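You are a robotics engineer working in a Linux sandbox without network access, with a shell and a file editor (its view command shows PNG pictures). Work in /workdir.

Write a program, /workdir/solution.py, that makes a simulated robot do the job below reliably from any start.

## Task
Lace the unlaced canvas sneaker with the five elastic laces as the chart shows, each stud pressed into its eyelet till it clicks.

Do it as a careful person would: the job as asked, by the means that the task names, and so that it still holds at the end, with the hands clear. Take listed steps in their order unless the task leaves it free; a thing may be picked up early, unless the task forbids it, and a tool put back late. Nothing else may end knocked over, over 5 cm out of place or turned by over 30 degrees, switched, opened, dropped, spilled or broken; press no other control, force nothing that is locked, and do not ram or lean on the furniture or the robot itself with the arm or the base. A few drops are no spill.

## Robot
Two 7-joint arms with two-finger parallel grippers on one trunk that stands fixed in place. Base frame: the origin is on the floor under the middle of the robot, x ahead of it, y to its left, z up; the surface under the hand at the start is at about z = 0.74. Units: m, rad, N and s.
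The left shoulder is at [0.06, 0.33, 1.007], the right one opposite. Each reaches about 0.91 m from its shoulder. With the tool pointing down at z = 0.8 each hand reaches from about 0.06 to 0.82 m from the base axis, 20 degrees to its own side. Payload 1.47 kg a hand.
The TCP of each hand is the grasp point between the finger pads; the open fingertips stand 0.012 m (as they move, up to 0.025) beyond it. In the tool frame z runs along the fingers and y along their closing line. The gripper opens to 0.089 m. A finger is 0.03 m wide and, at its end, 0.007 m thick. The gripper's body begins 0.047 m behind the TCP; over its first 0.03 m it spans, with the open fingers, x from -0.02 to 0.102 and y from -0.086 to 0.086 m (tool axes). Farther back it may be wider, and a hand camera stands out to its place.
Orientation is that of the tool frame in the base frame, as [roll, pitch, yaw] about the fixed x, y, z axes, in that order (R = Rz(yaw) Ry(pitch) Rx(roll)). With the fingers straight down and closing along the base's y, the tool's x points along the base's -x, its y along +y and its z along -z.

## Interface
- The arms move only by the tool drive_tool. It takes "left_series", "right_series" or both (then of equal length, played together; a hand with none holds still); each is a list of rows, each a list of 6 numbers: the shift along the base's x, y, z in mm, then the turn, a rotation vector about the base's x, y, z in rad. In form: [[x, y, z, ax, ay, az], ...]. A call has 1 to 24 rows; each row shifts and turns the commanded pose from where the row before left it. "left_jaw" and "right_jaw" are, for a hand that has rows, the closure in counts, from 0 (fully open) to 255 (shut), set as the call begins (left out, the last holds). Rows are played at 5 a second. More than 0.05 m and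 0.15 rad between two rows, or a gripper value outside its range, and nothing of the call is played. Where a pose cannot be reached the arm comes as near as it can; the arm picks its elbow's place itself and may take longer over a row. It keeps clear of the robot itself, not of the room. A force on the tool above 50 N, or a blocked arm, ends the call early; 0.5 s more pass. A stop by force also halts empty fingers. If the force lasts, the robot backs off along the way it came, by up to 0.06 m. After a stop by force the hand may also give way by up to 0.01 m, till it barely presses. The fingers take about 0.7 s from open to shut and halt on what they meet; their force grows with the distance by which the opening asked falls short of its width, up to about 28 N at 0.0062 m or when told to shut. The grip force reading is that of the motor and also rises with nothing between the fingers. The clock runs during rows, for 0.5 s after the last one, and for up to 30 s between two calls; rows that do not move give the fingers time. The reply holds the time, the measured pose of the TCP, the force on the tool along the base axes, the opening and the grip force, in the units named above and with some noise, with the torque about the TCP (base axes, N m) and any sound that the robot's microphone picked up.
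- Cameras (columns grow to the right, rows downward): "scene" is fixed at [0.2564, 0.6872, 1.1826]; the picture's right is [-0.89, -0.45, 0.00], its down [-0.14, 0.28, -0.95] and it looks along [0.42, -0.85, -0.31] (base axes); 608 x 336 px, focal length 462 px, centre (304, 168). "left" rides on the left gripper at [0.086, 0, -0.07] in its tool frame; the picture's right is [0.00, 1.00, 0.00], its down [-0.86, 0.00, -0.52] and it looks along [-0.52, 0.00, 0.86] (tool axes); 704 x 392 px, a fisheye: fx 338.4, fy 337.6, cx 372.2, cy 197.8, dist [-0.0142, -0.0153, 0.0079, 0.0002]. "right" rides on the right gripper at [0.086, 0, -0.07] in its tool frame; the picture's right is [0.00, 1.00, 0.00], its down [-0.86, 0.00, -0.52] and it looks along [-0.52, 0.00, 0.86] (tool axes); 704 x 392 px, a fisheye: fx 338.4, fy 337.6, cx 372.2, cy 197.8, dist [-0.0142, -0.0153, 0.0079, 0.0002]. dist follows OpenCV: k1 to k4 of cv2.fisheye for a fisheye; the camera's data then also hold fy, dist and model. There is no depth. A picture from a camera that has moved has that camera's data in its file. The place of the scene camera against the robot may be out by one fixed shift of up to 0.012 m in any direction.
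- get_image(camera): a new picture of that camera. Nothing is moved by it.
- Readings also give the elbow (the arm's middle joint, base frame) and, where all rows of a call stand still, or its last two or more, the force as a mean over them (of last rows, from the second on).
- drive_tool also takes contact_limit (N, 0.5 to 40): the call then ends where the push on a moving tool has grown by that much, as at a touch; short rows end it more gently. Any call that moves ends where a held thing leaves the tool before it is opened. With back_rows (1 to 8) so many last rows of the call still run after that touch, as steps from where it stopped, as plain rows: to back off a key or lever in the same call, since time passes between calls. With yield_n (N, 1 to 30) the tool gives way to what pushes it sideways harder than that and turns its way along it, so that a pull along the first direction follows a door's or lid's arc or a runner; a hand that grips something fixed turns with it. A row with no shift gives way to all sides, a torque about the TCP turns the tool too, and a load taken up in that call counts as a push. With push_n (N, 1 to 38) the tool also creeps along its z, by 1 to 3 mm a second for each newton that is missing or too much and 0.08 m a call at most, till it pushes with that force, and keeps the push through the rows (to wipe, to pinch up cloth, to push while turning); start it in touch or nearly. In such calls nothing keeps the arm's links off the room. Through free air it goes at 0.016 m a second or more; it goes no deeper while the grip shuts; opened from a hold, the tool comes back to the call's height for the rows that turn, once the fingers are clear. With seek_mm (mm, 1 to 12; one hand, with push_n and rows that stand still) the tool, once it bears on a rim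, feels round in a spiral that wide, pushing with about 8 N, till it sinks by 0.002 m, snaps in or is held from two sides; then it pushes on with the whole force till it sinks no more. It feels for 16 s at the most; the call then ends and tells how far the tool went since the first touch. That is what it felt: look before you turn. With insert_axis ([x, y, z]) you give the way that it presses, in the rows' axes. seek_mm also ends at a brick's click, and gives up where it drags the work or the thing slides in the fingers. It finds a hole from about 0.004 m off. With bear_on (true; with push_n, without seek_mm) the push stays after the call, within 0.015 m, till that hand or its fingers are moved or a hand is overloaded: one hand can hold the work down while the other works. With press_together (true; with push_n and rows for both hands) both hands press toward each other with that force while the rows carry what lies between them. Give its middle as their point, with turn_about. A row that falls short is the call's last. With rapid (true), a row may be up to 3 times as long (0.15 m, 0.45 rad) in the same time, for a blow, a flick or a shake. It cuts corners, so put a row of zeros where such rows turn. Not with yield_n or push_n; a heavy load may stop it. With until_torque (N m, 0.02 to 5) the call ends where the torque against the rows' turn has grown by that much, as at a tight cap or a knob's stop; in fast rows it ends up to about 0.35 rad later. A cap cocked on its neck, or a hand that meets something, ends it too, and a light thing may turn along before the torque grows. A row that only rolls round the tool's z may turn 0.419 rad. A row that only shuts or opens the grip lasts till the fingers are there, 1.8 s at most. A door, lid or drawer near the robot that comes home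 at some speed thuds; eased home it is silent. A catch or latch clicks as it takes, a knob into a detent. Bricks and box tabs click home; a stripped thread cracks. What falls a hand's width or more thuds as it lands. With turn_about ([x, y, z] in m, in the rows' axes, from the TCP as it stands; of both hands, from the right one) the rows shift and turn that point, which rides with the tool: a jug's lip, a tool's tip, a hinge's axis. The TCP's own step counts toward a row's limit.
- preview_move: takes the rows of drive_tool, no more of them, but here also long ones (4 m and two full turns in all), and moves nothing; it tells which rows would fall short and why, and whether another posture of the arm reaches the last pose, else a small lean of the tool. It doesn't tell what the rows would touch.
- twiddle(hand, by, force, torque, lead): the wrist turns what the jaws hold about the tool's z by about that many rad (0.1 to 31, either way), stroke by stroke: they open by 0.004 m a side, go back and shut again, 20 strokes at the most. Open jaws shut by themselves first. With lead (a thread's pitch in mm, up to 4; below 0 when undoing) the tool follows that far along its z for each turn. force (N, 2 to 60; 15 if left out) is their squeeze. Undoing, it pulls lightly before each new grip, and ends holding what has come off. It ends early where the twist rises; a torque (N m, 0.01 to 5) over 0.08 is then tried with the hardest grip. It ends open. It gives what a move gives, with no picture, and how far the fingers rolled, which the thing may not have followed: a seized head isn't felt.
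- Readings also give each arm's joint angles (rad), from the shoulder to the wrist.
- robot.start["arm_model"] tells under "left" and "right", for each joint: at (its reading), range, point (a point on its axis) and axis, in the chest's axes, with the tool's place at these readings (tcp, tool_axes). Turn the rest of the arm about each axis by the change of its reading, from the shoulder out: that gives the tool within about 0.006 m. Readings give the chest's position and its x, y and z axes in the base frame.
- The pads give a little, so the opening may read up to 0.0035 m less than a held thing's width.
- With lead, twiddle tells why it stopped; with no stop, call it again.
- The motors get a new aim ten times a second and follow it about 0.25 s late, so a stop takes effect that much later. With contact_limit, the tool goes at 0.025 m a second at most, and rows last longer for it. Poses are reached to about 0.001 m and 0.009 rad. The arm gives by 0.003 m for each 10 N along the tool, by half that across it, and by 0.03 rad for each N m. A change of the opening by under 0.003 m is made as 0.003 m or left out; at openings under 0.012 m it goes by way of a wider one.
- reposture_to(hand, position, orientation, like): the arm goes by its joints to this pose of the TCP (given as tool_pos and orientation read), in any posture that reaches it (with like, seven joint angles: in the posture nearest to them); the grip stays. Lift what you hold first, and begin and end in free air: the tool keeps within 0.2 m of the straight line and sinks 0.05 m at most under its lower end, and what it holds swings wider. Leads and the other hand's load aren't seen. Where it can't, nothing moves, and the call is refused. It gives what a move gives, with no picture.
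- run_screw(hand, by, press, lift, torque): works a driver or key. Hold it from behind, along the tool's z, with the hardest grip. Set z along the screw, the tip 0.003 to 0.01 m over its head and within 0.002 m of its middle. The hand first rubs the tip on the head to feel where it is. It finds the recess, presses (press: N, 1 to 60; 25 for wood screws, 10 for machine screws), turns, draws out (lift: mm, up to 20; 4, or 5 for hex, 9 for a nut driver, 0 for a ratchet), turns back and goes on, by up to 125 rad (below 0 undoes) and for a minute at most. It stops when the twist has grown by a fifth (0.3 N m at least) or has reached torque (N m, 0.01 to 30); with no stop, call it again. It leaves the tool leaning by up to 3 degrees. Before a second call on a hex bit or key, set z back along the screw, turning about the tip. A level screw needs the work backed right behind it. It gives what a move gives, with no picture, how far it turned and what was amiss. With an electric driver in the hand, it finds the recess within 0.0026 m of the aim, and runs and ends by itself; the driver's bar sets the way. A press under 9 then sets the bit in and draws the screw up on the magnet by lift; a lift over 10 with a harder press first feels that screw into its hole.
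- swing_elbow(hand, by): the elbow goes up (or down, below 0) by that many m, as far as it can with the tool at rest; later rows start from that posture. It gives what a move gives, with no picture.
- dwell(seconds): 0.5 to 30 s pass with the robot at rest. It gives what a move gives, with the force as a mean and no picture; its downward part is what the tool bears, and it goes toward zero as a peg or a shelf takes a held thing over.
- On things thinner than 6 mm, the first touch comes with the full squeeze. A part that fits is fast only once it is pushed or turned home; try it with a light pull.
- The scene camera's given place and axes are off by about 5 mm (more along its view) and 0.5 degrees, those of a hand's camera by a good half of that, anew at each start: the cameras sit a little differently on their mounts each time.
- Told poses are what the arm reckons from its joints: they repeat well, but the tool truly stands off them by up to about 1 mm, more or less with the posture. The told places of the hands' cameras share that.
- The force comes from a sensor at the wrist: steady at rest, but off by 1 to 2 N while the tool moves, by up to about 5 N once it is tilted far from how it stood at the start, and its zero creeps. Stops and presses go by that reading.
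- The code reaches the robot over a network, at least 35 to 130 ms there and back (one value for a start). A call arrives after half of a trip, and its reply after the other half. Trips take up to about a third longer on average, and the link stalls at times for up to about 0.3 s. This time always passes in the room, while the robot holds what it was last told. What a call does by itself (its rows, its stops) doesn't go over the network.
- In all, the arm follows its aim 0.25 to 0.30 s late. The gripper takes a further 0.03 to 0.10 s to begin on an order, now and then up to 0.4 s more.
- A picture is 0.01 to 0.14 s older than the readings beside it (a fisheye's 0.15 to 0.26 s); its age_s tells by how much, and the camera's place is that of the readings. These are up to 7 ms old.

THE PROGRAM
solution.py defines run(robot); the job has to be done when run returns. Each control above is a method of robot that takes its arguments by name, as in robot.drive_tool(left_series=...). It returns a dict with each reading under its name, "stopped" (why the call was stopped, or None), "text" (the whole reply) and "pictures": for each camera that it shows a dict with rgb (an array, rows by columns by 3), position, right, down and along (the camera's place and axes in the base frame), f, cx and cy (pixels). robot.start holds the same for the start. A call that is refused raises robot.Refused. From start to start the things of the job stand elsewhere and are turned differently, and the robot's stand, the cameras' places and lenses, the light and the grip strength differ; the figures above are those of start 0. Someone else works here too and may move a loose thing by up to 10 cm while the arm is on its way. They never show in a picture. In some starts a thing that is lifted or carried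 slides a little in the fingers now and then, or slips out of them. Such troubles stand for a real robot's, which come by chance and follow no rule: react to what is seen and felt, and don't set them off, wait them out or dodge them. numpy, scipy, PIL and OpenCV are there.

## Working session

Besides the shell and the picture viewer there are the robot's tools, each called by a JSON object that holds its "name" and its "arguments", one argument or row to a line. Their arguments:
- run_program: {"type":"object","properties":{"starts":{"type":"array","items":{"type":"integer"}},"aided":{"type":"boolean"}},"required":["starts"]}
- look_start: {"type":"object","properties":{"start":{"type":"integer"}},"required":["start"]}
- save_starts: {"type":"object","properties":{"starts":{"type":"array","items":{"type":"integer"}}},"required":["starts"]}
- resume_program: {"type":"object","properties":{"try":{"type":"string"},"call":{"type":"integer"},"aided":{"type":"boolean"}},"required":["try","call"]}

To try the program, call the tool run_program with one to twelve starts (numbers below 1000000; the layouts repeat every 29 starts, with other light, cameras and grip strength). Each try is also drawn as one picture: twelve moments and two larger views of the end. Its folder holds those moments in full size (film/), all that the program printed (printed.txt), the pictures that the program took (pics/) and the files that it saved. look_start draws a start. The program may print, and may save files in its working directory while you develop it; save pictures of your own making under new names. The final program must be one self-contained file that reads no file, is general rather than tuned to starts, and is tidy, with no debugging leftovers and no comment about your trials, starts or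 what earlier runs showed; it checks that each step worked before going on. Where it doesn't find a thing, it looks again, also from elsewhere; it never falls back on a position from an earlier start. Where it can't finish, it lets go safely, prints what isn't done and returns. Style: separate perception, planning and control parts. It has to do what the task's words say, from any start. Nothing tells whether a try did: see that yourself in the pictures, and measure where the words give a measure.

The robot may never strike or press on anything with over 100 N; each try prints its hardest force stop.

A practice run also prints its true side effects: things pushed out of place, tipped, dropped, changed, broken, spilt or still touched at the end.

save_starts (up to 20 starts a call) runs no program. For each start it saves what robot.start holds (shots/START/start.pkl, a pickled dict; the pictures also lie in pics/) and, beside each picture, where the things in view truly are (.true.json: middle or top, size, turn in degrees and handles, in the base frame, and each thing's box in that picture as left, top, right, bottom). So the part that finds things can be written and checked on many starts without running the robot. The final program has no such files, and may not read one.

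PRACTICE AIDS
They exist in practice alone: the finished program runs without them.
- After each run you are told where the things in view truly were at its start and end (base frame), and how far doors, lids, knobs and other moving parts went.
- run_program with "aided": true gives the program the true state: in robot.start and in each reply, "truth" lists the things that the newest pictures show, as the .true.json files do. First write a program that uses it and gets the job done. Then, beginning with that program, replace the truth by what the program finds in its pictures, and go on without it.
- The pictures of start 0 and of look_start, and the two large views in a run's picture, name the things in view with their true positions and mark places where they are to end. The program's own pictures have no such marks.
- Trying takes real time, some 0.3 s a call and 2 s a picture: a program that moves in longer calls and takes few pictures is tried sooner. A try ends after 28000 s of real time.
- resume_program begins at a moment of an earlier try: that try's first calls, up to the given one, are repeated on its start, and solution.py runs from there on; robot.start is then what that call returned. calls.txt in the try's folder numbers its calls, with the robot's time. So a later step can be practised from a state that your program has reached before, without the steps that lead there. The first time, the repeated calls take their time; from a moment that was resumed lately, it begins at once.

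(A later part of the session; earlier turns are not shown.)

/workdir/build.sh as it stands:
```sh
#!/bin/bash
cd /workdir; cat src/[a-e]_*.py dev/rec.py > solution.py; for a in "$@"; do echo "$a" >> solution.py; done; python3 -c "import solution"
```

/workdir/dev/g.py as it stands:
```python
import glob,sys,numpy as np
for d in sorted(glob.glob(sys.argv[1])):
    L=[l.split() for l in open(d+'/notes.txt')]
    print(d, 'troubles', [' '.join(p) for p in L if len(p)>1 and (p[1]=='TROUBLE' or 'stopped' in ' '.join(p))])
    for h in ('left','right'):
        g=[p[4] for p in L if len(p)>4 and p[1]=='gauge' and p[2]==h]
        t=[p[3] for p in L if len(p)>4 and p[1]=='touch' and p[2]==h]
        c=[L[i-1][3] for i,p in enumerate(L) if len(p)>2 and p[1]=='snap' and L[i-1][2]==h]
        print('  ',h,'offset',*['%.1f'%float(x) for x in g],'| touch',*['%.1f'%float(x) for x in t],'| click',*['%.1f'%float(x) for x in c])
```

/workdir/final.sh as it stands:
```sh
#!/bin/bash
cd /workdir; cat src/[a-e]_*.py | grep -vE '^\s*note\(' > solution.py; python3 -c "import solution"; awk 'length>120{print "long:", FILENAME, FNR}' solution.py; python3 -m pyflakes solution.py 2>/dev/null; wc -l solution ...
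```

View /workdir/dev/z.png

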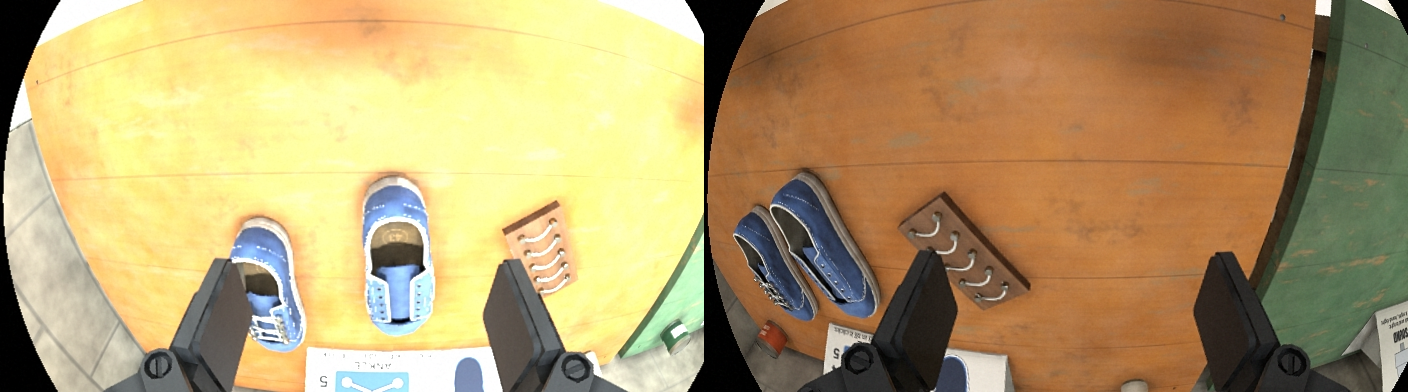

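{"name": "save_starts", "arguments": {
  "starts": [220,221,222,223,224,225,226,227,228,229,230,231,232,233,234,235,236,237,238,239]
}}

```text
shots/220: start.pkl, pics/000_scene.true.json, pics/000_right.true.json, pics/000_left.true.json
shots/221: start.pkl, pics/000_scene.true.json, pics/000_right.true.json, pics/000_left.true.json
shots/222: start.pkl, pics/000_scene.true.json, pics/000_right.true.json, pics/000_left.true.json
shots/223: start.pkl, pics/000_scene.true.json, pics/000_right.true.json, pics/000_left.true.json
shots/224: start.pkl, pics/000_scene.true.json, pics/000_right.true.json, pics/000_left.true.json
shots/225: start.pkl, pics/000_scene.true.json, pics/000_right.true.json, pics/000_left.true.json
shots/226: start.pkl, pics/000_scene.true.json, pics/000_right.true.json, pics/000_left.true.json
shots/227: start.pkl, pics/000_scene.true.json, pics/000_right.true.json, pics/000_left.true.json
shots/228: start.pkl, pics/000_scene.true.json, pics/000_right.true.json, pics/000_left.true.json
shots/229: start.pkl, pics/000_scene.true.json, pics/000_right.true.json, pics/000_left.true.json
shots/230: start.pkl, pics/000_scene.true.json, pics/000_right.true.json, pics/000_left.true.json
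shots/231: start.pkl, pics/000_scene.true.json, pics/000_right.true.json, pics/000_left.true.json
shots/232: start.pkl, pics/000_scene.true.json, pics/000_right.true.json, pics/000_left.true.json
shots/233: start.pkl, pics/000_scene.true.json, pics/000_right.true.json, pics/000_left.true.json
shots/234: start.pkl, pics/000_scene.true.json, pics/000_right.true.json, pics/000_left.true.json
shots/235: start.pkl, pics/000_scene.true.json, pics/000_right.true.json, pics/000_left.true.json
shots/236: start.pkl, pics/000_scene.true.json, pics/000_right.true.json, pics/000_left.true.json
shots/237: start.pkl, pics/000_scene.true.json, pics/000_right.true.json, pics/000_left.true.json
shots/238: start.pkl, pics/000_scene.true.json, pics/000_right.true.json, pics/000_left.true.json
shots/239: start.pkl, pics/000_scene.true.json, pics/000_right.true.json, pics/000_left.true.json
```

{"name": "save_starts", "arguments": {
  "starts": [240,241,242,243,244,245,246,247,248,249,250,251,252,253,254,255,256,257,258,259]
}}

```text
shots/240: start.pkl, pics/000_scene.true.json, pics/000_right.true.json, pics/000_left.true.json
shots/241: start.pkl, pics/000_scene.true.json, pics/000_right.true.json, pics/000_left.true.json
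shots/242: start.pkl, pics/000_scene.true.json, pics/000_right.true.json, pics/000_left.true.json
shots/243: start.pkl, pics/000_scene.true.json, pics/000_right.true.json, pics/000_left.true.json
shots/244: start.pkl, pics/000_scene.true.json, pics/000_right.true.json, pics/000_left.true.json
shots/245: start.pkl, pics/000_scene.true.json, pics/000_right.true.json, pics/000_left.true.json
shots/246: start.pkl, pics/000_scene.true.json, pics/000_right.true.json, pics/000_left.true.json
shots/247: start.pkl, pics/000_scene.true.json, pics/000_right.true.json, pics/000_left.true.json
shots/248: start.pkl, pics/000_scene.true.json, pics/000_right.true.json, pics/000_left.true.json
shots/249: start.pkl, pics/000_scene.true.json, pics/000_right.true.json, pics/000_left.true.json
shots/250: start.pkl, pics/000_scene.true.json, pics/000_right.true.json, pics/000_left.true.json
shots/251: start.pkl, pics/000_scene.true.json, pics/000_right.true.json, pics/000_left.true.json
shots/252: start.pkl, pics/000_scene.true.json, pics/000_right.true.json, pics/000_left.true.json
shots/253: start.pkl, pics/000_scene.true.json, pics/000_right.true.json, pics/000_left.true.json
shots/254: start.pkl, pics/000_scene.true.json, pics/000_right.true.json, pics/000_left.true.json
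shots/255: start.pkl, pics/000_scene.true.json, pics/000_right.true.json, pics/000_left.true.json
shots/256: start.pkl, pics/000_scene.true.json, pics/000_right.true.json, pics/000_left.true.json
shots/257: start.pkl, pics/000_scene.true.json, pics/000_right.true.json, pics/000_left.true.json
shots/258: start.pkl, pics/000_scene.true.json, pics/000_right.true.json, pics/000_left.true.json
shots/259: start.pkl, pics/000_scene.true.json, pics/000_right.true.json, pics/000_left.true.json
```

{"name": "save_starts", "arguments": {
  "starts": [260,261,262,263,264,265,266,267,268,269,270,271,272,273,274,275,276,277,278,279]
}}

```text
shots/260: start.pkl, pics/000_scene.true.json, pics/000_right.true.json, pics/000_left.true.json
shots/261: start.pkl, pics/000_scene.true.json, pics/000_right.true.json, pics/000_left.true.json
shots/262: start.pkl, pics/000_scene.true.json, pics/000_right.true.json, pics/000_left.true.json
shots/263: start.pkl, pics/000_scene.true.json, pics/000_right.true.json, pics/000_left.true.json
shots/264: start.pkl, pics/000_scene.true.json, pics/000_right.true.json, pics/000_left.true.json
shots/265: start.pkl, pics/000_scene.true.json, pics/000_right.true.json, pics/000_left.true.json
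shots/266: start.pkl, pics/000_scene.true.json, pics/000_right.true.json, pics/000_left.true.json
shots/267: start.pkl, pics/000_scene.true.json, pics/000_right.true.json, pics/000_left.true.json
shots/268: start.pkl, pics/000_scene.true.json, pics/000_right.true.json, pics/000_left.true.json
shots/269: start.pkl, pics/000_scene.true.json, pics/000_right.true.json, pics/000_left.true.json
shots/270: start.pkl, pics/000_scene.true.json, pics/000_right.true.json, pics/000_left.true.json
shots/271: start.pkl, pics/000_scene.true.json, pics/000_right.true.json, pics/000_left.true.json
shots/272: start.pkl, pics/000_scene.true.json, pics/000_right.true.json, pics/000_left.true.json
shots/273: start.pkl, pics/000_scene.true.json, pics/000_right.true.json, pics/000_left.true.json
shots/274: start.pkl, pics/000_scene.true.json, pics/000_right.true.json, pics/000_left.true.json
shots/275: start.pkl, pics/000_scene.true.json, pics/000_right.true.json, pics/000_left.true.json
shots/276: start.pkl, pics/000_scene.true.json, pics/000_right.true.json, pics/000_left.true.json
shots/277: start.pkl, pics/000_scene.true.json, pics/000_right.true.json, pics/000_left.true.json
shots/278: start.pkl, pics/000_scene.true.json, pics/000_right.true.json, pics/000_left.true.json
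shots/279: start.pkl, pics/000_scene.true.json, pics/000_right.true.json, pics/000_left.true.json
```

{"name": "save_starts", "arguments": {
  "starts": [280,281,282,283,284,285,286,287,288,289,290,291,292,293,294,295,296,297,298,299]
}}

```text
shots/280: start.pkl, pics/000_scene.true.json, pics/000_right.true.json, pics/000_left.true.json
shots/281: start.pkl, pics/000_scene.true.json, pics/000_right.true.json, pics/000_left.true.json
shots/282: start.pkl, pics/000_scene.true.json, pics/000_right.true.json, pics/000_left.true.json
shots/283: start.pkl, pics/000_scene.true.json, pics/000_right.true.json, pics/000_left.true.json
shots/284: start.pkl, pics/000_scene.true.json, pics/000_right.true.json, pics/000_left.true.json
shots/285: start.pkl, pics/000_scene.true.json, pics/000_right.true.json, pics/000_left.true.json
shots/286: start.pkl, pics/000_scene.true.json, pics/000_right.true.json, pics/000_left.true.json
shots/287: start.pkl, pics/000_scene.true.json, pics/000_right.true.json, pics/000_left.true.json
shots/288: start.pkl, pics/000_scene.true.json, pics/000_right.true.json, pics/000_left.true.json
shots/289: start.pkl, pics/000_scene.true.json, pics/000_right.true.json, pics/000_left.true.json
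shots/290: start.pkl, pics/000_scene.true.json, pics/000_right.true.json, pics/000_left.true.json
shots/291: start.pkl, pics/000_scene.true.json, pics/000_right.true.json, pics/000_left.true.json
shots/292: start.pkl, pics/000_scene.true.json, pics/000_right.true.json, pics/000_left.true.json
shots/293: start.pkl, pics/000_scene.true.json, pics/000_right.true.json, pics/000_left.true.json
shots/294: start.pkl, pics/000_scene.true.json, pics/000_right.true.json, pics/000_left.true.json
shots/295: start.pkl, pics/000_scene.true.json, pics/000_right.true.json, pics/000_left.true.json
shots/296: start.pkl, pics/000_scene.true.json, pics/000_right.true.json, pics/000_left.true.json
shots/297: start.pkl, pics/000_scene.true.json, pics/000_right.true.json, pics/000_left.true.json
shots/298: start.pkl, pics/000_scene.true.json, pics/000_right.true.json, pics/000_left.true.json
shots/299: start.pkl, pics/000_scene.true.json, pics/000_right.true.json, pics/000_left.true.json
```

{"name": "save_starts", "arguments": {
  "starts": [300,301,302,303,304,305,306,307,308,309,310,311,312,313,314,315,316,317,318,319]
}}

```text
shots/300: start.pkl, pics/000_scene.true.json, pics/000_right.true.json, pics/000_left.true.json
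shots/301: start.pkl, pics/000_scene.true.json, pics/000_right.true.json, pics/000_left.true.json
shots/302: start.pkl, pics/000_scene.true.json, pics/000_right.true.json, pics/000_left.true.json
shots/303: start.pkl, pics/000_scene.true.json, pics/000_right.true.json, pics/000_left.true.json
shots/304: start.pkl, pics/000_scene.true.json, pics/000_right.true.json, pics/000_left.true.json
shots/305: start.pkl, pics/000_scene.true.json, pics/000_right.true.json, pics/000_left.true.json
shots/306: start.pkl, pics/000_scene.true.json, pics/000_right.true.json, pics/000_left.true.json
shots/307: start.pkl, pics/000_scene.true.json, pics/000_right.true.json, pics/000_left.true.json
shots/308: start.pkl, pics/000_scene.true.json, pics/000_right.true.json, pics/000_left.true.json
shots/309: start.pkl, pics/000_scene.true.json, pics/000_right.true.json, pics/000_left.true.json
shots/310: start.pkl, pics/000_scene.true.json, pics/000_right.true.json, pics/000_left.true.json
shots/311: start.pkl, pics/000_scene.true.json, pics/000_right.true.json, pics/000_left.true.json
shots/312: start.pkl, pics/000_scene.true.json, pics/000_right.true.json, pics/000_left.true.json
shots/313: start.pkl, pics/000_scene.true.json, pics/000_right.true.json, pics/000_left.true.json
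shots/314: start.pkl, pics/000_scene.true.json, pics/000_right.true.json, pics/000_left.true.json
shots/315: start.pkl, pics/000_scene.true.json, pics/000_right.true.json, pics/000_left.true.json
shots/316: start.pkl, pics/000_scene.true.json, pics/000_right.true.json, pics/000_left.true.json
shots/317: start.pkl, pics/000_scene.true.json, pics/000_right.true.json, pics/000_left.true.json
shots/318: start.pkl, pics/000_scene.true.json, pics/000_right.true.json, pics/000_left.true.json
shots/319: start.pkl, pics/000_scene.true.json, pics/000_right.true.json, pics/000_left.true.json
```

{"name": "save_starts", "arguments": {
  "starts": [320,321,322,323,324,325,326,327,328,329,330,331,332,333,334,335,336,337,338,339]
}}

```text
shots/320: start.pkl, pics/000_scene.true.json, pics/000_right.true.json, pics/000_left.true.json
shots/321: start.pkl, pics/000_scene.true.json, pics/000_right.true.json, pics/000_left.true.json
shots/322: start.pkl, pics/000_scene.true.json, pics/000_right.true.json, pics/000_left.true.json
shots/323: start.pkl, pics/000_scene.true.json, pics/000_right.true.json, pics/000_left.true.json
shots/324: start.pkl, pics/000_scene.true.json, pics/000_right.true.json, pics/000_left.true.json
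shots/325: start.pkl, pics/000_scene.true.json, pics/000_right.true.json, pics/000_left.true.json
shots/326: start.pkl, pics/000_scene.true.json, pics/000_right.true.json, pics/000_left.true.json
shots/327: start.pkl, pics/000_scene.true.json, pics/000_right.true.json, pics/000_left.true.json
shots/328: start.pkl, pics/000_scene.true.json, pics/000_right.true.json, pics/000_left.true.json
shots/329: start.pkl, pics/000_scene.true.json, pics/000_right.true.json, pics/000_left.true.json
shots/330: start.pkl, pics/000_scene.true.json, pics/000_right.true.json, pics/000_left.true.json
shots/331: start.pkl, pics/000_scene.true.json, pics/000_right.true.json, pics/000_left.true.json
shots/332: start.pkl, pics/000_scene.true.json, pics/000_right.true.json, pics/000_left.true.json
shots/333: start.pkl, pics/000_scene.true.json, pics/000_right.true.json, pics/000_left.true.json
shots/334: start.pkl, pics/000_scene.true.json, pics/000_right.true.json, pics/000_left.true.json
shots/335: start.pkl, pics/000_scene.true.json, pics/000_right.true.json, pics/000_left.true.json
shots/336: start.pkl, pics/000_scene.true.json, pics/000_right.true.json, pics/000_left.true.json
shots/337: start.pkl, pics/000_scene.true.json, pics/000_right.true.json, pics/000_left.true.json
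shots/338: start.pkl, pics/000_scene.true.json, pics/000_right.true.json, pics/000_left.true.json
shots/339: start.pkl, pics/000_scene.true.json, pics/000_right.true.json, pics/000_left.true.json
```

```bash
cd /workdir && cat > dev/ext.py <<'E'
import glob,numpy as np,cv2
from PIL import Image
R=[]
for d in sorted(glob.glob('shots/[2-9][0-9][0-9]')):
    for h in('left','right'):
        im=np.array(Image.open(d+'/pics/000_%s.png'%h).convert('RGB')).astype(np.float32)
        a=im[20:240,150:560]; m=np.median(a.reshape(-1,3),0)
        g=a[...,2]; noise=np.median(np.abs(g-cv2.blur(g,(5,5))))/m[2]
        R.append((int(d[6:]),h,m.astype(int),m[1],(m[2]-m[0])/(m[2]+m[0]+30),noise))
print(len(R))
for name,k in(('bright',3),('tint',4),('noise',5)):
    S=sorted(R,key=lambda r:r[k]); print(name,'median %.3f'%S[len(S)//2][k])
    for r in S[:3]+S[-(7 if k==3 else 3):]: print('  ',*r[:3],'%.3f'%r[k])
E
python dev/ext.py
```

```text
280
bright median 109.000
   330 right [111  67  39] 67.000
   327 right [123  79  44] 79.000
   253 left [124  80  45] 80.000
   279 right [228 150  84] 150.000
   293 left [215 151  86] 151.000
   229 left [232 153  81] 153.000
   251 right [214 157  95] 157.000
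   334 right [235 168 107] 168.000
   334 left [253 176 100] 176.000
   217 left [254 177 107] 177.000
tint median -0.421
   287 left [188 117  54] -0.493
   330 left [186 115  55] -0.483
   219 left [205 121  62] -0.481
   334 right [235 168 107] -0.344
   230 right [128  92  56] -0.336
   272 left [96 99 69] -0.138
noise median 0.016
   275 left [205 135  81] 0.007
   217 right [183 125  79] 0.008
   322 left [223 145  81] 0.008
   213 right [144  89  49] 0.037
   321 left [138  85  43] 0.037
   248 right [149  89  44] 0.041
```

```bash
cd /workdir && ./build.sh && echo built
```

```text
built
```

{"name": "run_program", "arguments": {
  "starts": [151,217,334,251,330,327,287,230,272,248,321,213]
}}

```text
start 151: the program ran to its end; ended at 506 s after 360 calls; force stops 0; side effects: none; picture: runs/041_start151/film.png
truly, at the start (base frame, m): elastic lace middle [0.621, 0.087, 0.758]; lace stud middle [0.599, 0.104, 0.757], turned -58.0 degrees; lace stud middle [0.626, 0.06, 0.757], turned -58.0 degrees; elastic lace middle [0.65, 0.105, 0.758]; lace stud middle [0.627, 0.122, 0.757], turned -58.0 degrees; lace stud middle [0.655, 0.078, 0.757], turned -58.0 degrees; elastic lace middle [0.678, 0.123, 0.758]; lace stud middle [0.656, 0.14, 0.757], turned -58.0 degrees; lace stud middle [0.684, 0.096, 0.757], turned -58.0 degrees; elastic lace middle [0.707, 0.141, 0.758]; lace stud middle [0.685, 0.158, 0.757], turned -58.0 degrees; lace stud middle [0.713, 0.114, 0.757], turned -58.0 degrees; elastic lace middle [0.736, 0.16, 0.758]; lace stud middle [0.714, 0.176, 0.757], turned -58.0 degrees; lace stud middle [0.741, 0.132, 0.757], turned -58.0 degrees; unlaced canvas sneaker middle [0.678, -0.114, 0.781], turned -85.0 degrees
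truly, at the end (base frame, m): elastic lace middle [0.739, -0.11, 0.798]; lace stud middle [0.735, -0.084, 0.801], turned -39.0 degrees; lace stud middle [0.74, -0.135, 0.799], turned -48.0 degrees; elastic lace middle [0.71, -0.113, 0.799]; lace stud middle [0.716, -0.086, 0.803], turned -47.0 degrees; lace stud middle [0.701, -0.139, 0.806], turned -57.0 degrees; elastic lace middle [0.714, -0.111, 0.8]; lace stud middle [0.696, -0.088, 0.806], turned -46.0 degrees; lace stud middle [0.721, -0.137, 0.804], turned -57.0 degrees; elastic lace middle [0.671, -0.116, 0.805]; lace stud middle [0.677, -0.09, 0.809], turned -48.0 degrees; lace stud middle [0.663, -0.142, 0.812], turned -58.0 degrees; elastic lace middle [0.675, -0.114, 0.806]; lace stud middle [0.658, -0.092, 0.812], turned -48.0 degrees; lace stud middle [0.682, -0.14, 0.809], turned -57.0 degrees; unlaced canvas sneaker middle [0.677, -0.114, 0.781], turned -85.0 degrees
All five laces are in, and each stud has clicked.

start 217: the program ran to its end; ended at 514 s after 370 calls; force stops 0; side effects: none; picture: runs/041_start217/film.png
truly, at the start (base frame, m): elastic lace middle [0.597, 0.121, 0.758]; lace stud middle [0.587, 0.147, 0.757], turned -89.0 degrees; lace stud middle [0.588, 0.095, 0.757], turned -89.0 degrees; elastic lace middle [0.631, 0.122, 0.758]; lace stud middle [0.621, 0.147, 0.757], turned -89.0 degrees; lace stud middle [0.622, 0.095, 0.757], turned -89.0 degrees; elastic lace middle [0.665, 0.122, 0.758]; lace stud middle [0.655, 0.148, 0.757], turned -89.0 degrees; lace stud middle [0.656, 0.096, 0.757], turned -89.0 degrees; elastic lace middle [0.699, 0.123, 0.758]; lace stud middle [0.689, 0.149, 0.757], turned -89.0 degrees; elastic lace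 middle [0.733, 0.123, 0.758]; unlaced canvas sneaker middle [0.67, -0.046, 0.781], turned -91.0 degrees; lace holder middle [0.662, 0.122, 0.748], turned -89.0 degrees; laced canvas sneaker middle [0.74, -0.311, 0.781], turned -94.0 degrees
truly, at the end (base frame, m): elastic lace middle [0.731, -0.05, 0.798]; lace stud middle [0.73, -0.023, 0.8], turned -46.0 degrees; lace stud middle [0.729, -0.074, 0.8], turned -65.0 degrees; elastic lace middle [0.702, -0.05, 0.799]; lace stud middle [0.711, -0.023, 0.803], turned -41.0 degrees; lace stud middle [0.69, -0.074, 0.806], turned -56.0 degrees; elastic lace middle [0.706, -0.047, 0.8]; lace stud middle [0.691, -0.023, 0.806], turned -45.0 degrees; lace stud middle [0.71, -0.074, 0.803], turned -59.0 degrees; elastic lace middle [0.662, -0.048, 0.805]; lace stud middle [0.672, -0.022, 0.809], turned -45.0 degrees; lace stud middle [0.652, -0.073, 0.813], turned -56.0 degrees; elastic lace middle [0.667, -0.046, 0.806]; lace stud middle [0.653, -0.022, 0.812], turned -45.0 degrees; lace stud middle [0.671, -0.073, 0.809], turned -56.0 degrees; lace holder middle [0.662, 0.122, 0.748], turned -89.0 degrees
All five laces are in, and each stud has clicked.

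start 334: the program ran to its end; ended at 531 s after 374 calls; force stops 0; side effects: none; picture: runs/041_start334/film.png
truly, at the start (base frame, m): elastic lace middle [0.6, 0.076, 0.758]; lace stud middle [0.592, 0.102, 0.757], turned -94.0 degrees; lace stud middle [0.588, 0.051, 0.757], turned -94.0 degrees; elastic lace middle [0.634, 0.073, 0.758]; lace stud middle [0.626, 0.1, 0.757], turned -94.0 degrees; lace stud middle [0.622, 0.048, 0.757], turned -94.0 degrees; elastic lace middle [0.668, 0.071, 0.758]; lace stud middle [0.66, 0.098, 0.757], turned -94.0 degrees; lace stud middle [0.656, 0.046, 0.757], turned -94.0 degrees; elastic lace middle [0.702, 0.069, 0.758]; lace stud middle [0.694, 0.095, 0.757], turned -94.0 degrees; lace stud middle [0.69, 0.043, 0.757], turned -94.0 degrees; elastic lace middle [0.736, 0.066, 0.758]; lace stud middle [0.728, 0.093, 0.757], turned -94.0 degrees; lace stud middle [0.724, 0.041, 0.757], turned -94.0 degrees; unlaced canvas sneaker middle [0.632, -0.117, 0.781], turned -117.0 degrees
truly, at the end (base frame, m): elastic lace middle [0.685, -0.145, 0.798]; lace stud middle [0.696, -0.122, 0.799], turned -64.0 degrees; lace stud middle [0.673, -0.167, 0.8], turned -75.0 degrees; lace stud middle [0.678, -0.113, 0.803], turned -77.0 degrees; lace stud middle [0.638, -0.15, 0.806], turned -78.0 degrees; elastic lace middle [0.659, -0.131, 0.801]; lace stud middle [0.661, -0.104, 0.806], turned -76.0 degrees; lace stud middle [0.655, -0.159, 0.803], turned -76.0 degrees; elastic lace middle [0.623, -0.115, 0.805]; lace stud middle [0.644, -0.096, 0.809], turned -76.0 degrees; lace stud middle [0.604, -0.133, 0.812], turned -76.0 degrees; elastic lace middle [0.625, -0.116, 0.807]; lace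 stud middle [0.627, -0.087, 0.813], turned -77.0 degrees; lace stud middle [0.621, -0.141, 0.809], turned -107.0 degrees; unlaced canvas sneaker middle [0.631, -0.116, 0.781], turned -117.0 degrees; lace holder middle [0.665, 0.072, 0.748], turned -94.0 degrees
All five laces are in, and each stud has clicked.

start 251: the program ran to its end; ended at 510 s after 353 calls; force stops 0; side effects: none; picture: runs/041_start251/film.png
truly, at the start (base frame, m): elastic lace middle [0.562, 0.102, 0.758]; lace stud middle [0.56, 0.13, 0.757], turned -108.0 degrees; lace stud middle [0.544, 0.08, 0.757], turned -108.0 degrees; elastic lace middle [0.594, 0.092, 0.758]; lace stud middle [0.593, 0.119, 0.757], turned -108.0 degrees; lace stud middle [0.577, 0.07, 0.757], turned -108.0 degrees; elastic lace middle [0.626, 0.081, 0.758]; lace stud middle [0.625, 0.109, 0.757], turned -108.0 degrees; lace stud middle [0.609, 0.059, 0.757], turned -108.0 degrees; elastic lace middle [0.659, 0.071, 0.758]; lace stud middle [0.657, 0.098, 0.757], turned -108.0 degrees; lace stud middle [0.642, 0.049, 0.757], turned -108.0 degrees; elastic lace middle [0.691, 0.06, 0.758]; lace stud middle [0.69, 0.088, 0.757], turned -108.0 degrees; lace stud middle [0.674, 0.039, 0.757], turned -108.0 degrees; unlaced canvas sneaker middle [0.635, -0.109, 0.781], turned -80.0 degrees
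truly, at the end (base frame, m): elastic lace middle [0.696, -0.101, 0.798]; lace stud middle [0.69, -0.075, 0.8], turned -82.0 degrees; lace stud middle [0.699, -0.125, 0.8], turned -123.0 degrees; lace stud middle [0.671, -0.079, 0.803], turned -82.0 degrees; lace stud middle [0.661, -0.132, 0.806], turned -104.0 degrees; elastic lace middle [0.666, -0.105, 0.801]; lace stud middle [0.652, -0.082, 0.806], turned -92.0 degrees; lace stud middle [0.68, -0.129, 0.803], turned -92.0 degrees; elastic lace middle [0.627, -0.113, 0.805]; lace stud middle [0.633, -0.085, 0.809], turned -92.0 degrees; lace stud middle [0.623, -0.139, 0.812], turned -93.0 degrees; elastic lace middle [0.633, -0.11, 0.806]; lace stud middle [0.614, -0.089, 0.813], turned -44.0 degrees; lace stud middle [0.642, -0.136, 0.809], turned -74.0 degrees; unlaced canvas sneaker middle [0.635, -0.109, 0.781], turned -80.0 degrees; lace holder middle [0.623, 0.082, 0.748], turned -108.0 degrees
All five laces are in, and each stud has clicked.

start 330: the program ran to its end; ended at 849 s after 587 calls; force stops 0; side effects: none; picture: runs/041_start330/film.png
truly, at the start (base frame, m): elastic lace middle [0.656, 0.125, 0.758]; lace stud middle [0.652, 0.152, 0.757], turned -102.0 degrees; lace stud middle [0.641, 0.102, 0.757], turned -102.0 degrees; elastic lace middle [0.689, 0.118, 0.758]; lace stud middle [0.685, 0.145, 0.757], turned -102.0 degrees; lace stud middle [0.674, 0.094, 0.757], turned -102.0 degrees; elastic lace middle [0.722, 0.11, 0.758]; lace stud middle [0.718, 0.138, 0.757], turned -102.0 degrees; lace stud middle [0.707, 0.087, 0.757], turned -102.0 degrees; elastic lace middle [0.755, 0.103, 0.758]; lace stud middle [0.751, 0.131, 0.757], turned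 -102.0 degrees; lace stud middle [0.74, 0.08, 0.757], turned -102.0 degrees; elastic lace middle [0.789, 0.096, 0.758]; lace stud middle [0.785, 0.124, 0.757], turned -102.0 degrees; lace stud middle [0.774, 0.073, 0.757], turned -102.0 degrees; laced canvas sneaker middle [0.74, -0.312, 0.781], turned -94.0 degrees
truly, at the end (base frame, m): elastic lace middle [0.743, -0.129, 0.798]; lace stud middle [0.752, -0.104, 0.8], turned -62.0 degrees; lace stud middle [0.732, -0.151, 0.801], turned -102.0 degrees; elastic lace middle [0.716, -0.117, 0.799]; lace stud middle [0.735, -0.096, 0.803], turned -82.0 degrees; lace stud middle [0.696, -0.135, 0.806], turned -89.0 degrees; elastic lace middle [0.721, -0.117, 0.8]; lace stud middle [0.717, -0.088, 0.806], turned -81.0 degrees; lace stud middle [0.714, -0.143, 0.803], turned -102.0 degrees; elastic lace middle [0.68, -0.102, 0.805]; lace stud middle [0.699, -0.081, 0.809], turned -120.0 degrees; lace stud middle [0.661, -0.119, 0.812], turned -121.0 degrees; elastic lace middle [0.681, -0.1, 0.807]; lace stud middle [0.682, -0.073, 0.812], turned -120.0 degrees; lace stud middle [0.679, -0.127, 0.809], turned -142.0 degrees; unlaced canvas sneaker middle [0.688, -0.102, 0.781], turned -114.0 degrees
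All five laces are in, and each stud has clicked.

start 327: the program ran to its end; ended at 496 s after 358 calls; force stops 0; side effects: none; picture: runs/041_start327/film.png
truly, at the start (base frame, m): elastic lace middle [0.629, 0.119, 0.758]; lace stud middle [0.618, 0.144, 0.757], turned -87.0 degrees; lace stud middle [0.621, 0.092, 0.757], turned -87.0 degrees; elastic lace middle [0.663, 0.121, 0.758]; lace stud middle [0.652, 0.146, 0.757], turned -87.0 degrees; lace stud middle [0.655, 0.094, 0.757], turned -87.0 degrees; elastic lace middle [0.697, 0.123, 0.758]; lace stud middle [0.686, 0.148, 0.757], turned -87.0 degrees; lace stud middle [0.689, 0.096, 0.757], turned -87.0 degrees; elastic lace middle [0.731, 0.125, 0.758]; lace stud middle [0.72, 0.15, 0.757], turned -87.0 degrees; lace stud middle [0.723, 0.098, 0.757], turned -87.0 degrees; elastic lace middle [0.765, 0.127, 0.758]; lace stud middle [0.754, 0.152, 0.757], turned -87.0 degrees; lace stud middle [0.757, 0.1, 0.757], turned -87.0 degrees; laced canvas sneaker middle [0.74, -0.312, 0.781], turned -94.0 degrees
truly, at the end (base frame, m): elastic lace middle [0.729, -0.054, 0.798]; lace stud middle [0.725, -0.028, 0.8], turned -39.0 degrees; lace stud middle [0.729, -0.079, 0.8], turned -57.0 degrees; elastic lace middle [0.699, -0.056, 0.799]; lace stud middle [0.706, -0.029, 0.803], turned -48.0 degrees; lace stud middle [0.691, -0.081, 0.806], turned -57.0 degrees; elastic lace middle [0.704, -0.053, 0.8]; lace stud middle [0.687, -0.031, 0.806], turned -48.0 degrees; lace stud middle [0.71, -0.08, 0.803], turned -57.0 degrees; elastic lace middle [0.661, -0.058, 0.805]; lace stud middle [0.668, -0.032, 0.809], turned -50.0 degrees; lace stud middle [0.652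, -0.084, 0.813], turned -55.0 degrees; elastic lace middle [0.665, -0.056, 0.806]; lace stud middle [0.648, -0.034, 0.812], turned -48.0 degrees; lace stud middle [0.671, -0.083, 0.809], turned -66.0 degrees; lace holder middle [0.694, 0.123, 0.748], turned -86.0 degrees
All five laces are in, and each stud has clicked.

start 287: the program ran to its end; ended at 548 s after 384 calls; force stops 0; side effects: none; picture: runs/041_start287/film.png
truly, at the start (base frame, m): elastic lace middle [0.658, 0.126, 0.758]; lace stud middle [0.657, 0.154, 0.757], turned -109.0 degrees; lace stud middle [0.64, 0.105, 0.757], turned -109.0 degrees; elastic lace middle [0.69, 0.115, 0.758]; lace stud middle [0.69, 0.143, 0.757], turned -109.0 degrees; lace stud middle [0.672, 0.094, 0.757], turned -109.0 degrees; elastic lace middle [0.722, 0.104, 0.758]; lace stud middle [0.722, 0.131, 0.757], turned -109.0 degrees; lace stud middle [0.704, 0.082, 0.757], turned -109.0 degrees; elastic lace middle [0.754, 0.092, 0.758]; lace stud middle [0.754, 0.12, 0.757], turned -109.0 degrees; lace stud middle [0.736, 0.071, 0.757], turned -109.0 degrees; elastic lace middle [0.786, 0.081, 0.758]; lace stud middle [0.769, 0.06, 0.757], turned -109.0 degrees; unlaced canvas sneaker middle [0.632, -0.109, 0.781], turned -110.0 degrees; lace holder middle [0.719, 0.105, 0.748], turned -109.0 degrees
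truly, at the end (base frame, m): elastic lace middle [0.688, -0.132, 0.798]; lace stud middle [0.695, -0.106, 0.799], turned -124.0 degrees; lace stud middle [0.678, -0.154, 0.799], turned -164.0 degrees; elastic lace middle [0.66, -0.122, 0.799]; lace stud middle [0.677, -0.1, 0.803], turned -123.0 degrees; lace stud middle [0.642, -0.141, 0.806], turned -154.0 degrees; elastic lace middle [0.665, -0.121, 0.8]; lace stud middle [0.659, -0.093, 0.806], turned -124.0 degrees; lace stud middle [0.66, -0.148, 0.803], turned -154.0 degrees; elastic lace middle [0.623, -0.109, 0.805]; lace stud middle [0.641, -0.087, 0.809], turned -123.0 degrees; lace stud middle [0.605, -0.128, 0.813], turned -145.0 degrees; elastic lace middle [0.628, -0.108, 0.806]; lace stud middle [0.622, -0.08, 0.812], turned -124.0 degrees; lace stud middle [0.623, -0.135, 0.809], turned -144.0 degrees; unlaced canvas sneaker middle [0.63, -0.109, 0.781], turned -110.0 degrees
All five laces are in, and each stud has clicked.

start 230: the program ran to its end; ended at 502 s after 359 calls; force stops 0; side effects: none; picture: runs/041_start230/film.png
truly, at the start (base frame, m): elastic lace middle [0.657, -0.006, 0.758]; lace stud middle [0.636, 0.012, 0.757], turned -61.0 degrees; lace stud middle [0.661, -0.033, 0.757], turned -61.0 degrees; elastic lace middle [0.687, 0.011, 0.758]; lace stud middle [0.666, 0.029, 0.757], turned -61.0 degrees; lace stud middle [0.691, -0.017, 0.757], turned -61.0 degrees; elastic lace middle [0.717, 0.027, 0.758]; lace stud middle [0.696, 0.045, 0.757], turned -61.0 degrees; lace stud middle [0.721, 0.0, 0.757], turned -61.0 degrees; elastic lace middle [0.747, 0.044, 0.758]; lace stud middle [0.725, 0.062, 0.757], turned -61.0 degrees; lace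 stud middle [0.751, 0.016, 0.757], turned -61.0 degrees; elastic lace middle [0.776, 0.06, 0.758]; lace stud middle [0.755, 0.078, 0.757], turned -61.0 degrees; lace stud middle [0.78, 0.033, 0.757], turned -61.0 degrees; unlaced canvas sneaker middle [0.684, -0.148, 0.781], turned -82.0 degrees
truly, at the end (base frame, m): elastic lace middle [0.745, -0.141, 0.798]; lace stud middle [0.739, -0.115, 0.8], turned -27.0 degrees; lace stud middle [0.747, -0.166, 0.8], turned -26.0 degrees; elastic lace middle [0.716, -0.146, 0.799]; lace stud middle [0.72, -0.118, 0.803], turned -27.0 degrees; lace stud middle [0.709, -0.172, 0.806], turned -27.0 degrees; elastic lace middle [0.72, -0.143, 0.8]; lace stud middle [0.701, -0.121, 0.806], turned -37.0 degrees; lace stud middle [0.728, -0.169, 0.803], turned -37.0 degrees; elastic lace middle [0.678, -0.151, 0.805]; lace stud middle [0.682, -0.124, 0.809], turned -37.0 degrees; lace stud middle [0.671, -0.177, 0.812], turned -48.0 degrees; elastic lace middle [0.678, -0.151, 0.808]; lace stud middle [0.663, -0.127, 0.812], turned -47.0 degrees; lace stud middle [0.69, -0.175, 0.81], turned -57.0 degrees; unlaced canvas sneaker middle [0.684, -0.148, 0.781], turned -81.0 degrees
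All five laces are in, and each stud has clicked.

start 272: the program ran to its end; ended at 562 s after 390 calls; force stops 0; side effects: none; picture: runs/041_start272/film.png
truly, at the start (base frame, m): elastic lace middle [0.656, 0.125, 0.758]; lace stud middle [0.652, 0.152, 0.757], turned -102.0 degrees; lace stud middle [0.641, 0.102, 0.757], turned -102.0 degrees; elastic lace middle [0.689, 0.118, 0.758]; lace stud middle [0.685, 0.145, 0.757], turned -102.0 degrees; lace stud middle [0.674, 0.094, 0.757], turned -102.0 degrees; elastic lace middle [0.722, 0.11, 0.758]; lace stud middle [0.74, 0.08, 0.757], turned -102.0 degrees; lace stud middle [0.774, 0.073, 0.757], turned -102.0 degrees; unlaced canvas sneaker middle [0.689, -0.102, 0.781], turned -116.0 degrees
truly, at the end (base frame, m): elastic lace middle [0.743, -0.131, 0.798]; lace stud middle [0.753, -0.106, 0.8], turned -64.0 degrees; lace stud middle [0.731, -0.152, 0.8], turned -104.0 degrees; elastic lace middle [0.716, -0.118, 0.799]; lace stud middle [0.736, -0.098, 0.803], turned -73.0 degrees; lace stud middle [0.696, -0.136, 0.806], turned -90.0 degrees; elastic lace middle [0.721, -0.118, 0.8]; lace stud middle [0.718, -0.09, 0.806], turned -84.0 degrees; lace stud middle [0.713, -0.144, 0.803], turned -92.0 degrees; elastic lace middle [0.681, -0.101, 0.805]; lace stud middle [0.701, -0.081, 0.809], turned -121.0 degrees; lace stud middle [0.661, -0.119, 0.812], turned -123.0 degrees; elastic lace middle [0.681, -0.1, 0.807]; lace stud middle [0.683, -0.073, 0.812], turned -121.0 degrees; lace stud middle [0.678, -0.127, 0.809], turned -144.0 degrees; unlaced canvas sneaker middle [0.688, -0.102, 0.781], turned -116.0 degrees
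All five laces are in, and each stud has clicked.

start 248: the program ran to its end; ended at 515 s after 358 calls; force stops 0; side effects: none; picture: runs/041_start248/film.png
truly, at the start (base frame, m): elastic lace middle [0.548, 0.03, 0.758]; lace stud middle [0.541, 0.057, 0.757], turned -95.0 degrees; lace stud middle [0.536, 0.005, 0.757], turned -95.0 degrees; elastic lace middle [0.582, 0.027, 0.758]; lace stud middle [0.575, 0.054, 0.757], turned -95.0 degrees; lace stud middle [0.57, 0.002, 0.757], turned -95.0 degrees; elastic lace middle [0.616, 0.024, 0.758]; lace stud middle [0.609, 0.05, 0.757], turned -95.0 degrees; lace stud middle [0.604, -0.001, 0.757], turned -95.0 degrees; elastic lace middle [0.65, 0.02, 0.758]; lace stud middle [0.643, 0.047, 0.757], turned -95.0 degrees; lace stud middle [0.638, -0.005, 0.757], turned -95.0 degrees; elastic lace middle [0.684, 0.017, 0.758]; lace stud middle [0.676, 0.044, 0.757], turned -95.0 degrees; lace stud middle [0.672, -0.008, 0.757], turned -95.0 degrees; unlaced canvas sneaker middle [0.656, -0.129, 0.781], turned -93.0 degrees
truly, at the end (base frame, m): elastic lace middle [0.717, -0.134, 0.798]; lace stud middle [0.717, -0.108, 0.8], turned -56.0 degrees; lace stud middle [0.714, -0.159, 0.799], turned -75.0 degrees; elastic lace middle [0.688, -0.133, 0.799]; lace stud middle [0.697, -0.107, 0.803], turned -54.0 degrees; lace stud middle [0.676, -0.157, 0.806], turned -63.0 degrees; elastic lace middle [0.692, -0.131, 0.8]; lace stud middle [0.678, -0.106, 0.806], turned -55.0 degrees; lace stud middle [0.695, -0.158, 0.803], turned -55.0 degrees; lace stud middle [0.659, -0.106, 0.809], turned -54.0 degrees; lace stud middle [0.637, -0.156, 0.812], turned -55.0 degrees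; elastic lace middle [0.649, -0.13, 0.807]; lace stud middle [0.64, -0.105, 0.812], turned -54.0 degrees; lace stud middle [0.656, -0.156, 0.809], turned -57.0 degrees; unlaced canvas sneaker middle [0.656, -0.129, 0.781], turned -93.0 degrees; lace holder middle [0.612, 0.024, 0.748], turned -95.0 degrees
All five laces are in, and each stud has clicked.

start 321: the program ran to its end; ended at 507 s after 363 calls; force stops 0; side effects: none; picture: runs/041_start321/film.png
truly, at the start (base frame, m): elastic lace middle [0.634, 0.112, 0.758]; lace stud middle [0.627, 0.138, 0.757], turned -96.0 degrees; lace stud middle [0.621, 0.087, 0.757], turned -96.0 degrees; elastic lace middle [0.668, 0.108, 0.758]; lace stud middle [0.661, 0.135, 0.757], turned -96.0 degrees; lace stud middle [0.655, 0.083, 0.757], turned -96.0 degrees; elastic lace middle [0.702, 0.104, 0.758]; lace stud middle [0.695, 0.131, 0.757], turned -96.0 degrees; lace stud middle [0.689, 0.079, 0.757], turned -96.0 degrees; elastic lace middle [0.735, 0.1, 0.758]; lace stud middle [0.728, 0.127, 0.757], turned -96.0 degrees; lace stud middle [0.723, 0.075, 0.757], turned -96.0 degrees; lace stud middle [0.756, 0.072, 0.757], turned -96.0 degrees; unlaced canvas sneaker middle [0.648, -0.087, 0.781], turned -72.0 degrees; lace holder middle [0.698, 0.104, 0.748], turned -96.0 degrees
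truly, at the end (base frame, m): elastic lace middle [0.711, -0.067, 0.795]; lace stud middle [0.697, -0.045, 0.801], turned -82.0 degrees; lace stud middle [0.713, -0.094, 0.8], turned -92.0 degrees; elastic lace middle [0.678, -0.079, 0.799]; lace stud middle [0.678, -0.051, 0.803], turned -34.0 degrees; lace stud middle [0.676, -0.106, 0.806], turned -61.0 degrees; elastic lace middle [0.682, -0.075, 0.8]; lace stud middle [0.66, -0.057, 0.806], turned -34.0 degrees; lace stud middle [0.694, -0.1, 0.803], turned -66.0 degrees; elastic lace middle [0.641, -0.091, 0.805]; lace stud middle [0.642, -0.063, 0.809], turned -35.0 degrees; lace stud middle [0.639, -0.118, 0.813], turned -65.0 degrees; elastic lace middle [0.645, -0.087, 0.806]; lace stud middle [0.623, -0.069, 0.812], turned -42.0 degrees; lace stud middle [0.657, -0.112, 0.81], turned -64.0 degrees; unlaced canvas sneaker middle [0.647, -0.087, 0.781], turned -72.0 degrees
All five laces are in, and each stud has clicked.

start 213: the program ran to its end; ended at 528 s after 371 calls; force stops 0; side effects: none; picture: runs/041_start213/film.png
truly, at the start (base frame, m): elastic lace middle [0.507, 0.06, 0.758]; lace stud middle [0.493, 0.083, 0.757], turned -78.0 degrees; lace stud middle [0.503, 0.032, 0.757], turned -78.0 degrees; elastic lace middle [0.541, 0.067, 0.758]; lace stud middle [0.526, 0.09, 0.757], turned -78.0 degrees; lace stud middle [0.537, 0.039, 0.757], turned -78.0 degrees; elastic lace middle [0.574, 0.074, 0.758]; lace stud middle [0.559, 0.097, 0.757], turned -78.0 degrees; lace stud middle [0.57, 0.046, 0.757], turned -78.0 degrees; elastic lace middle [0.607, 0.081, 0.758]; lace stud middle [0.592, 0.104, 0.757], turned -78.0 degrees; lace stud middle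 [0.603, 0.053, 0.757], turned -78.0 degrees; elastic lace middle [0.641, 0.088, 0.758]; lace stud middle [0.626, 0.111, 0.757], turned -78.0 degrees; lace stud middle [0.636, 0.06, 0.757], turned -78.0 degrees; lace holder middle [0.571, 0.073, 0.748], turned -78.0 degrees
truly, at the end (base frame, m): elastic lace middle [0.76, -0.133, 0.798]; lace stud middle [0.752, -0.107, 0.8], turned -29.0 degrees; lace stud middle [0.765, -0.157, 0.8], turned -59.0 degrees; elastic lace middle [0.73, -0.14, 0.799]; lace stud middle [0.733, -0.112, 0.803], turned -38.0 degrees; lace stud middle [0.727, -0.166, 0.806], turned -59.0 degrees; elastic lace middle [0.735, -0.136, 0.799]; lace stud middle [0.715, -0.117, 0.806], turned -38.0 degrees; lace stud middle [0.746, -0.162, 0.803], turned -58.0 degrees; elastic lace middle [0.694, -0.15, 0.805]; lace stud middle [0.696, -0.122, 0.809], turned -39.0 degrees; lace stud middle [0.69, -0.176, 0.812], turned -59.0 degrees; elastic lace middle [0.697, -0.146, 0.806]; lace stud middle [0.677, -0.127, 0.812], turned -38.0 degrees; lace stud middle [0.708, -0.171, 0.809], turned -59.0 degrees; lace holder middle [0.571, 0.073, 0.748], turned -78.0 degrees
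All five laces are in, and each stud has clicked.
```

```bash
cd /workdir && ./final.sh && python dev/g.py 'runs/034*'; for d in runs/034*; do echo -n "$(basename $d) min rest score: "; grep ' rest ' $d/notes.txt | sed 's/.*\] \([0-9.]*\) tip.*/\1/' | sort -n | head -1; done
```

```text
908 solution.py
034* min rest score: grep: runs/034*/notes.txt: No such file or directory
```

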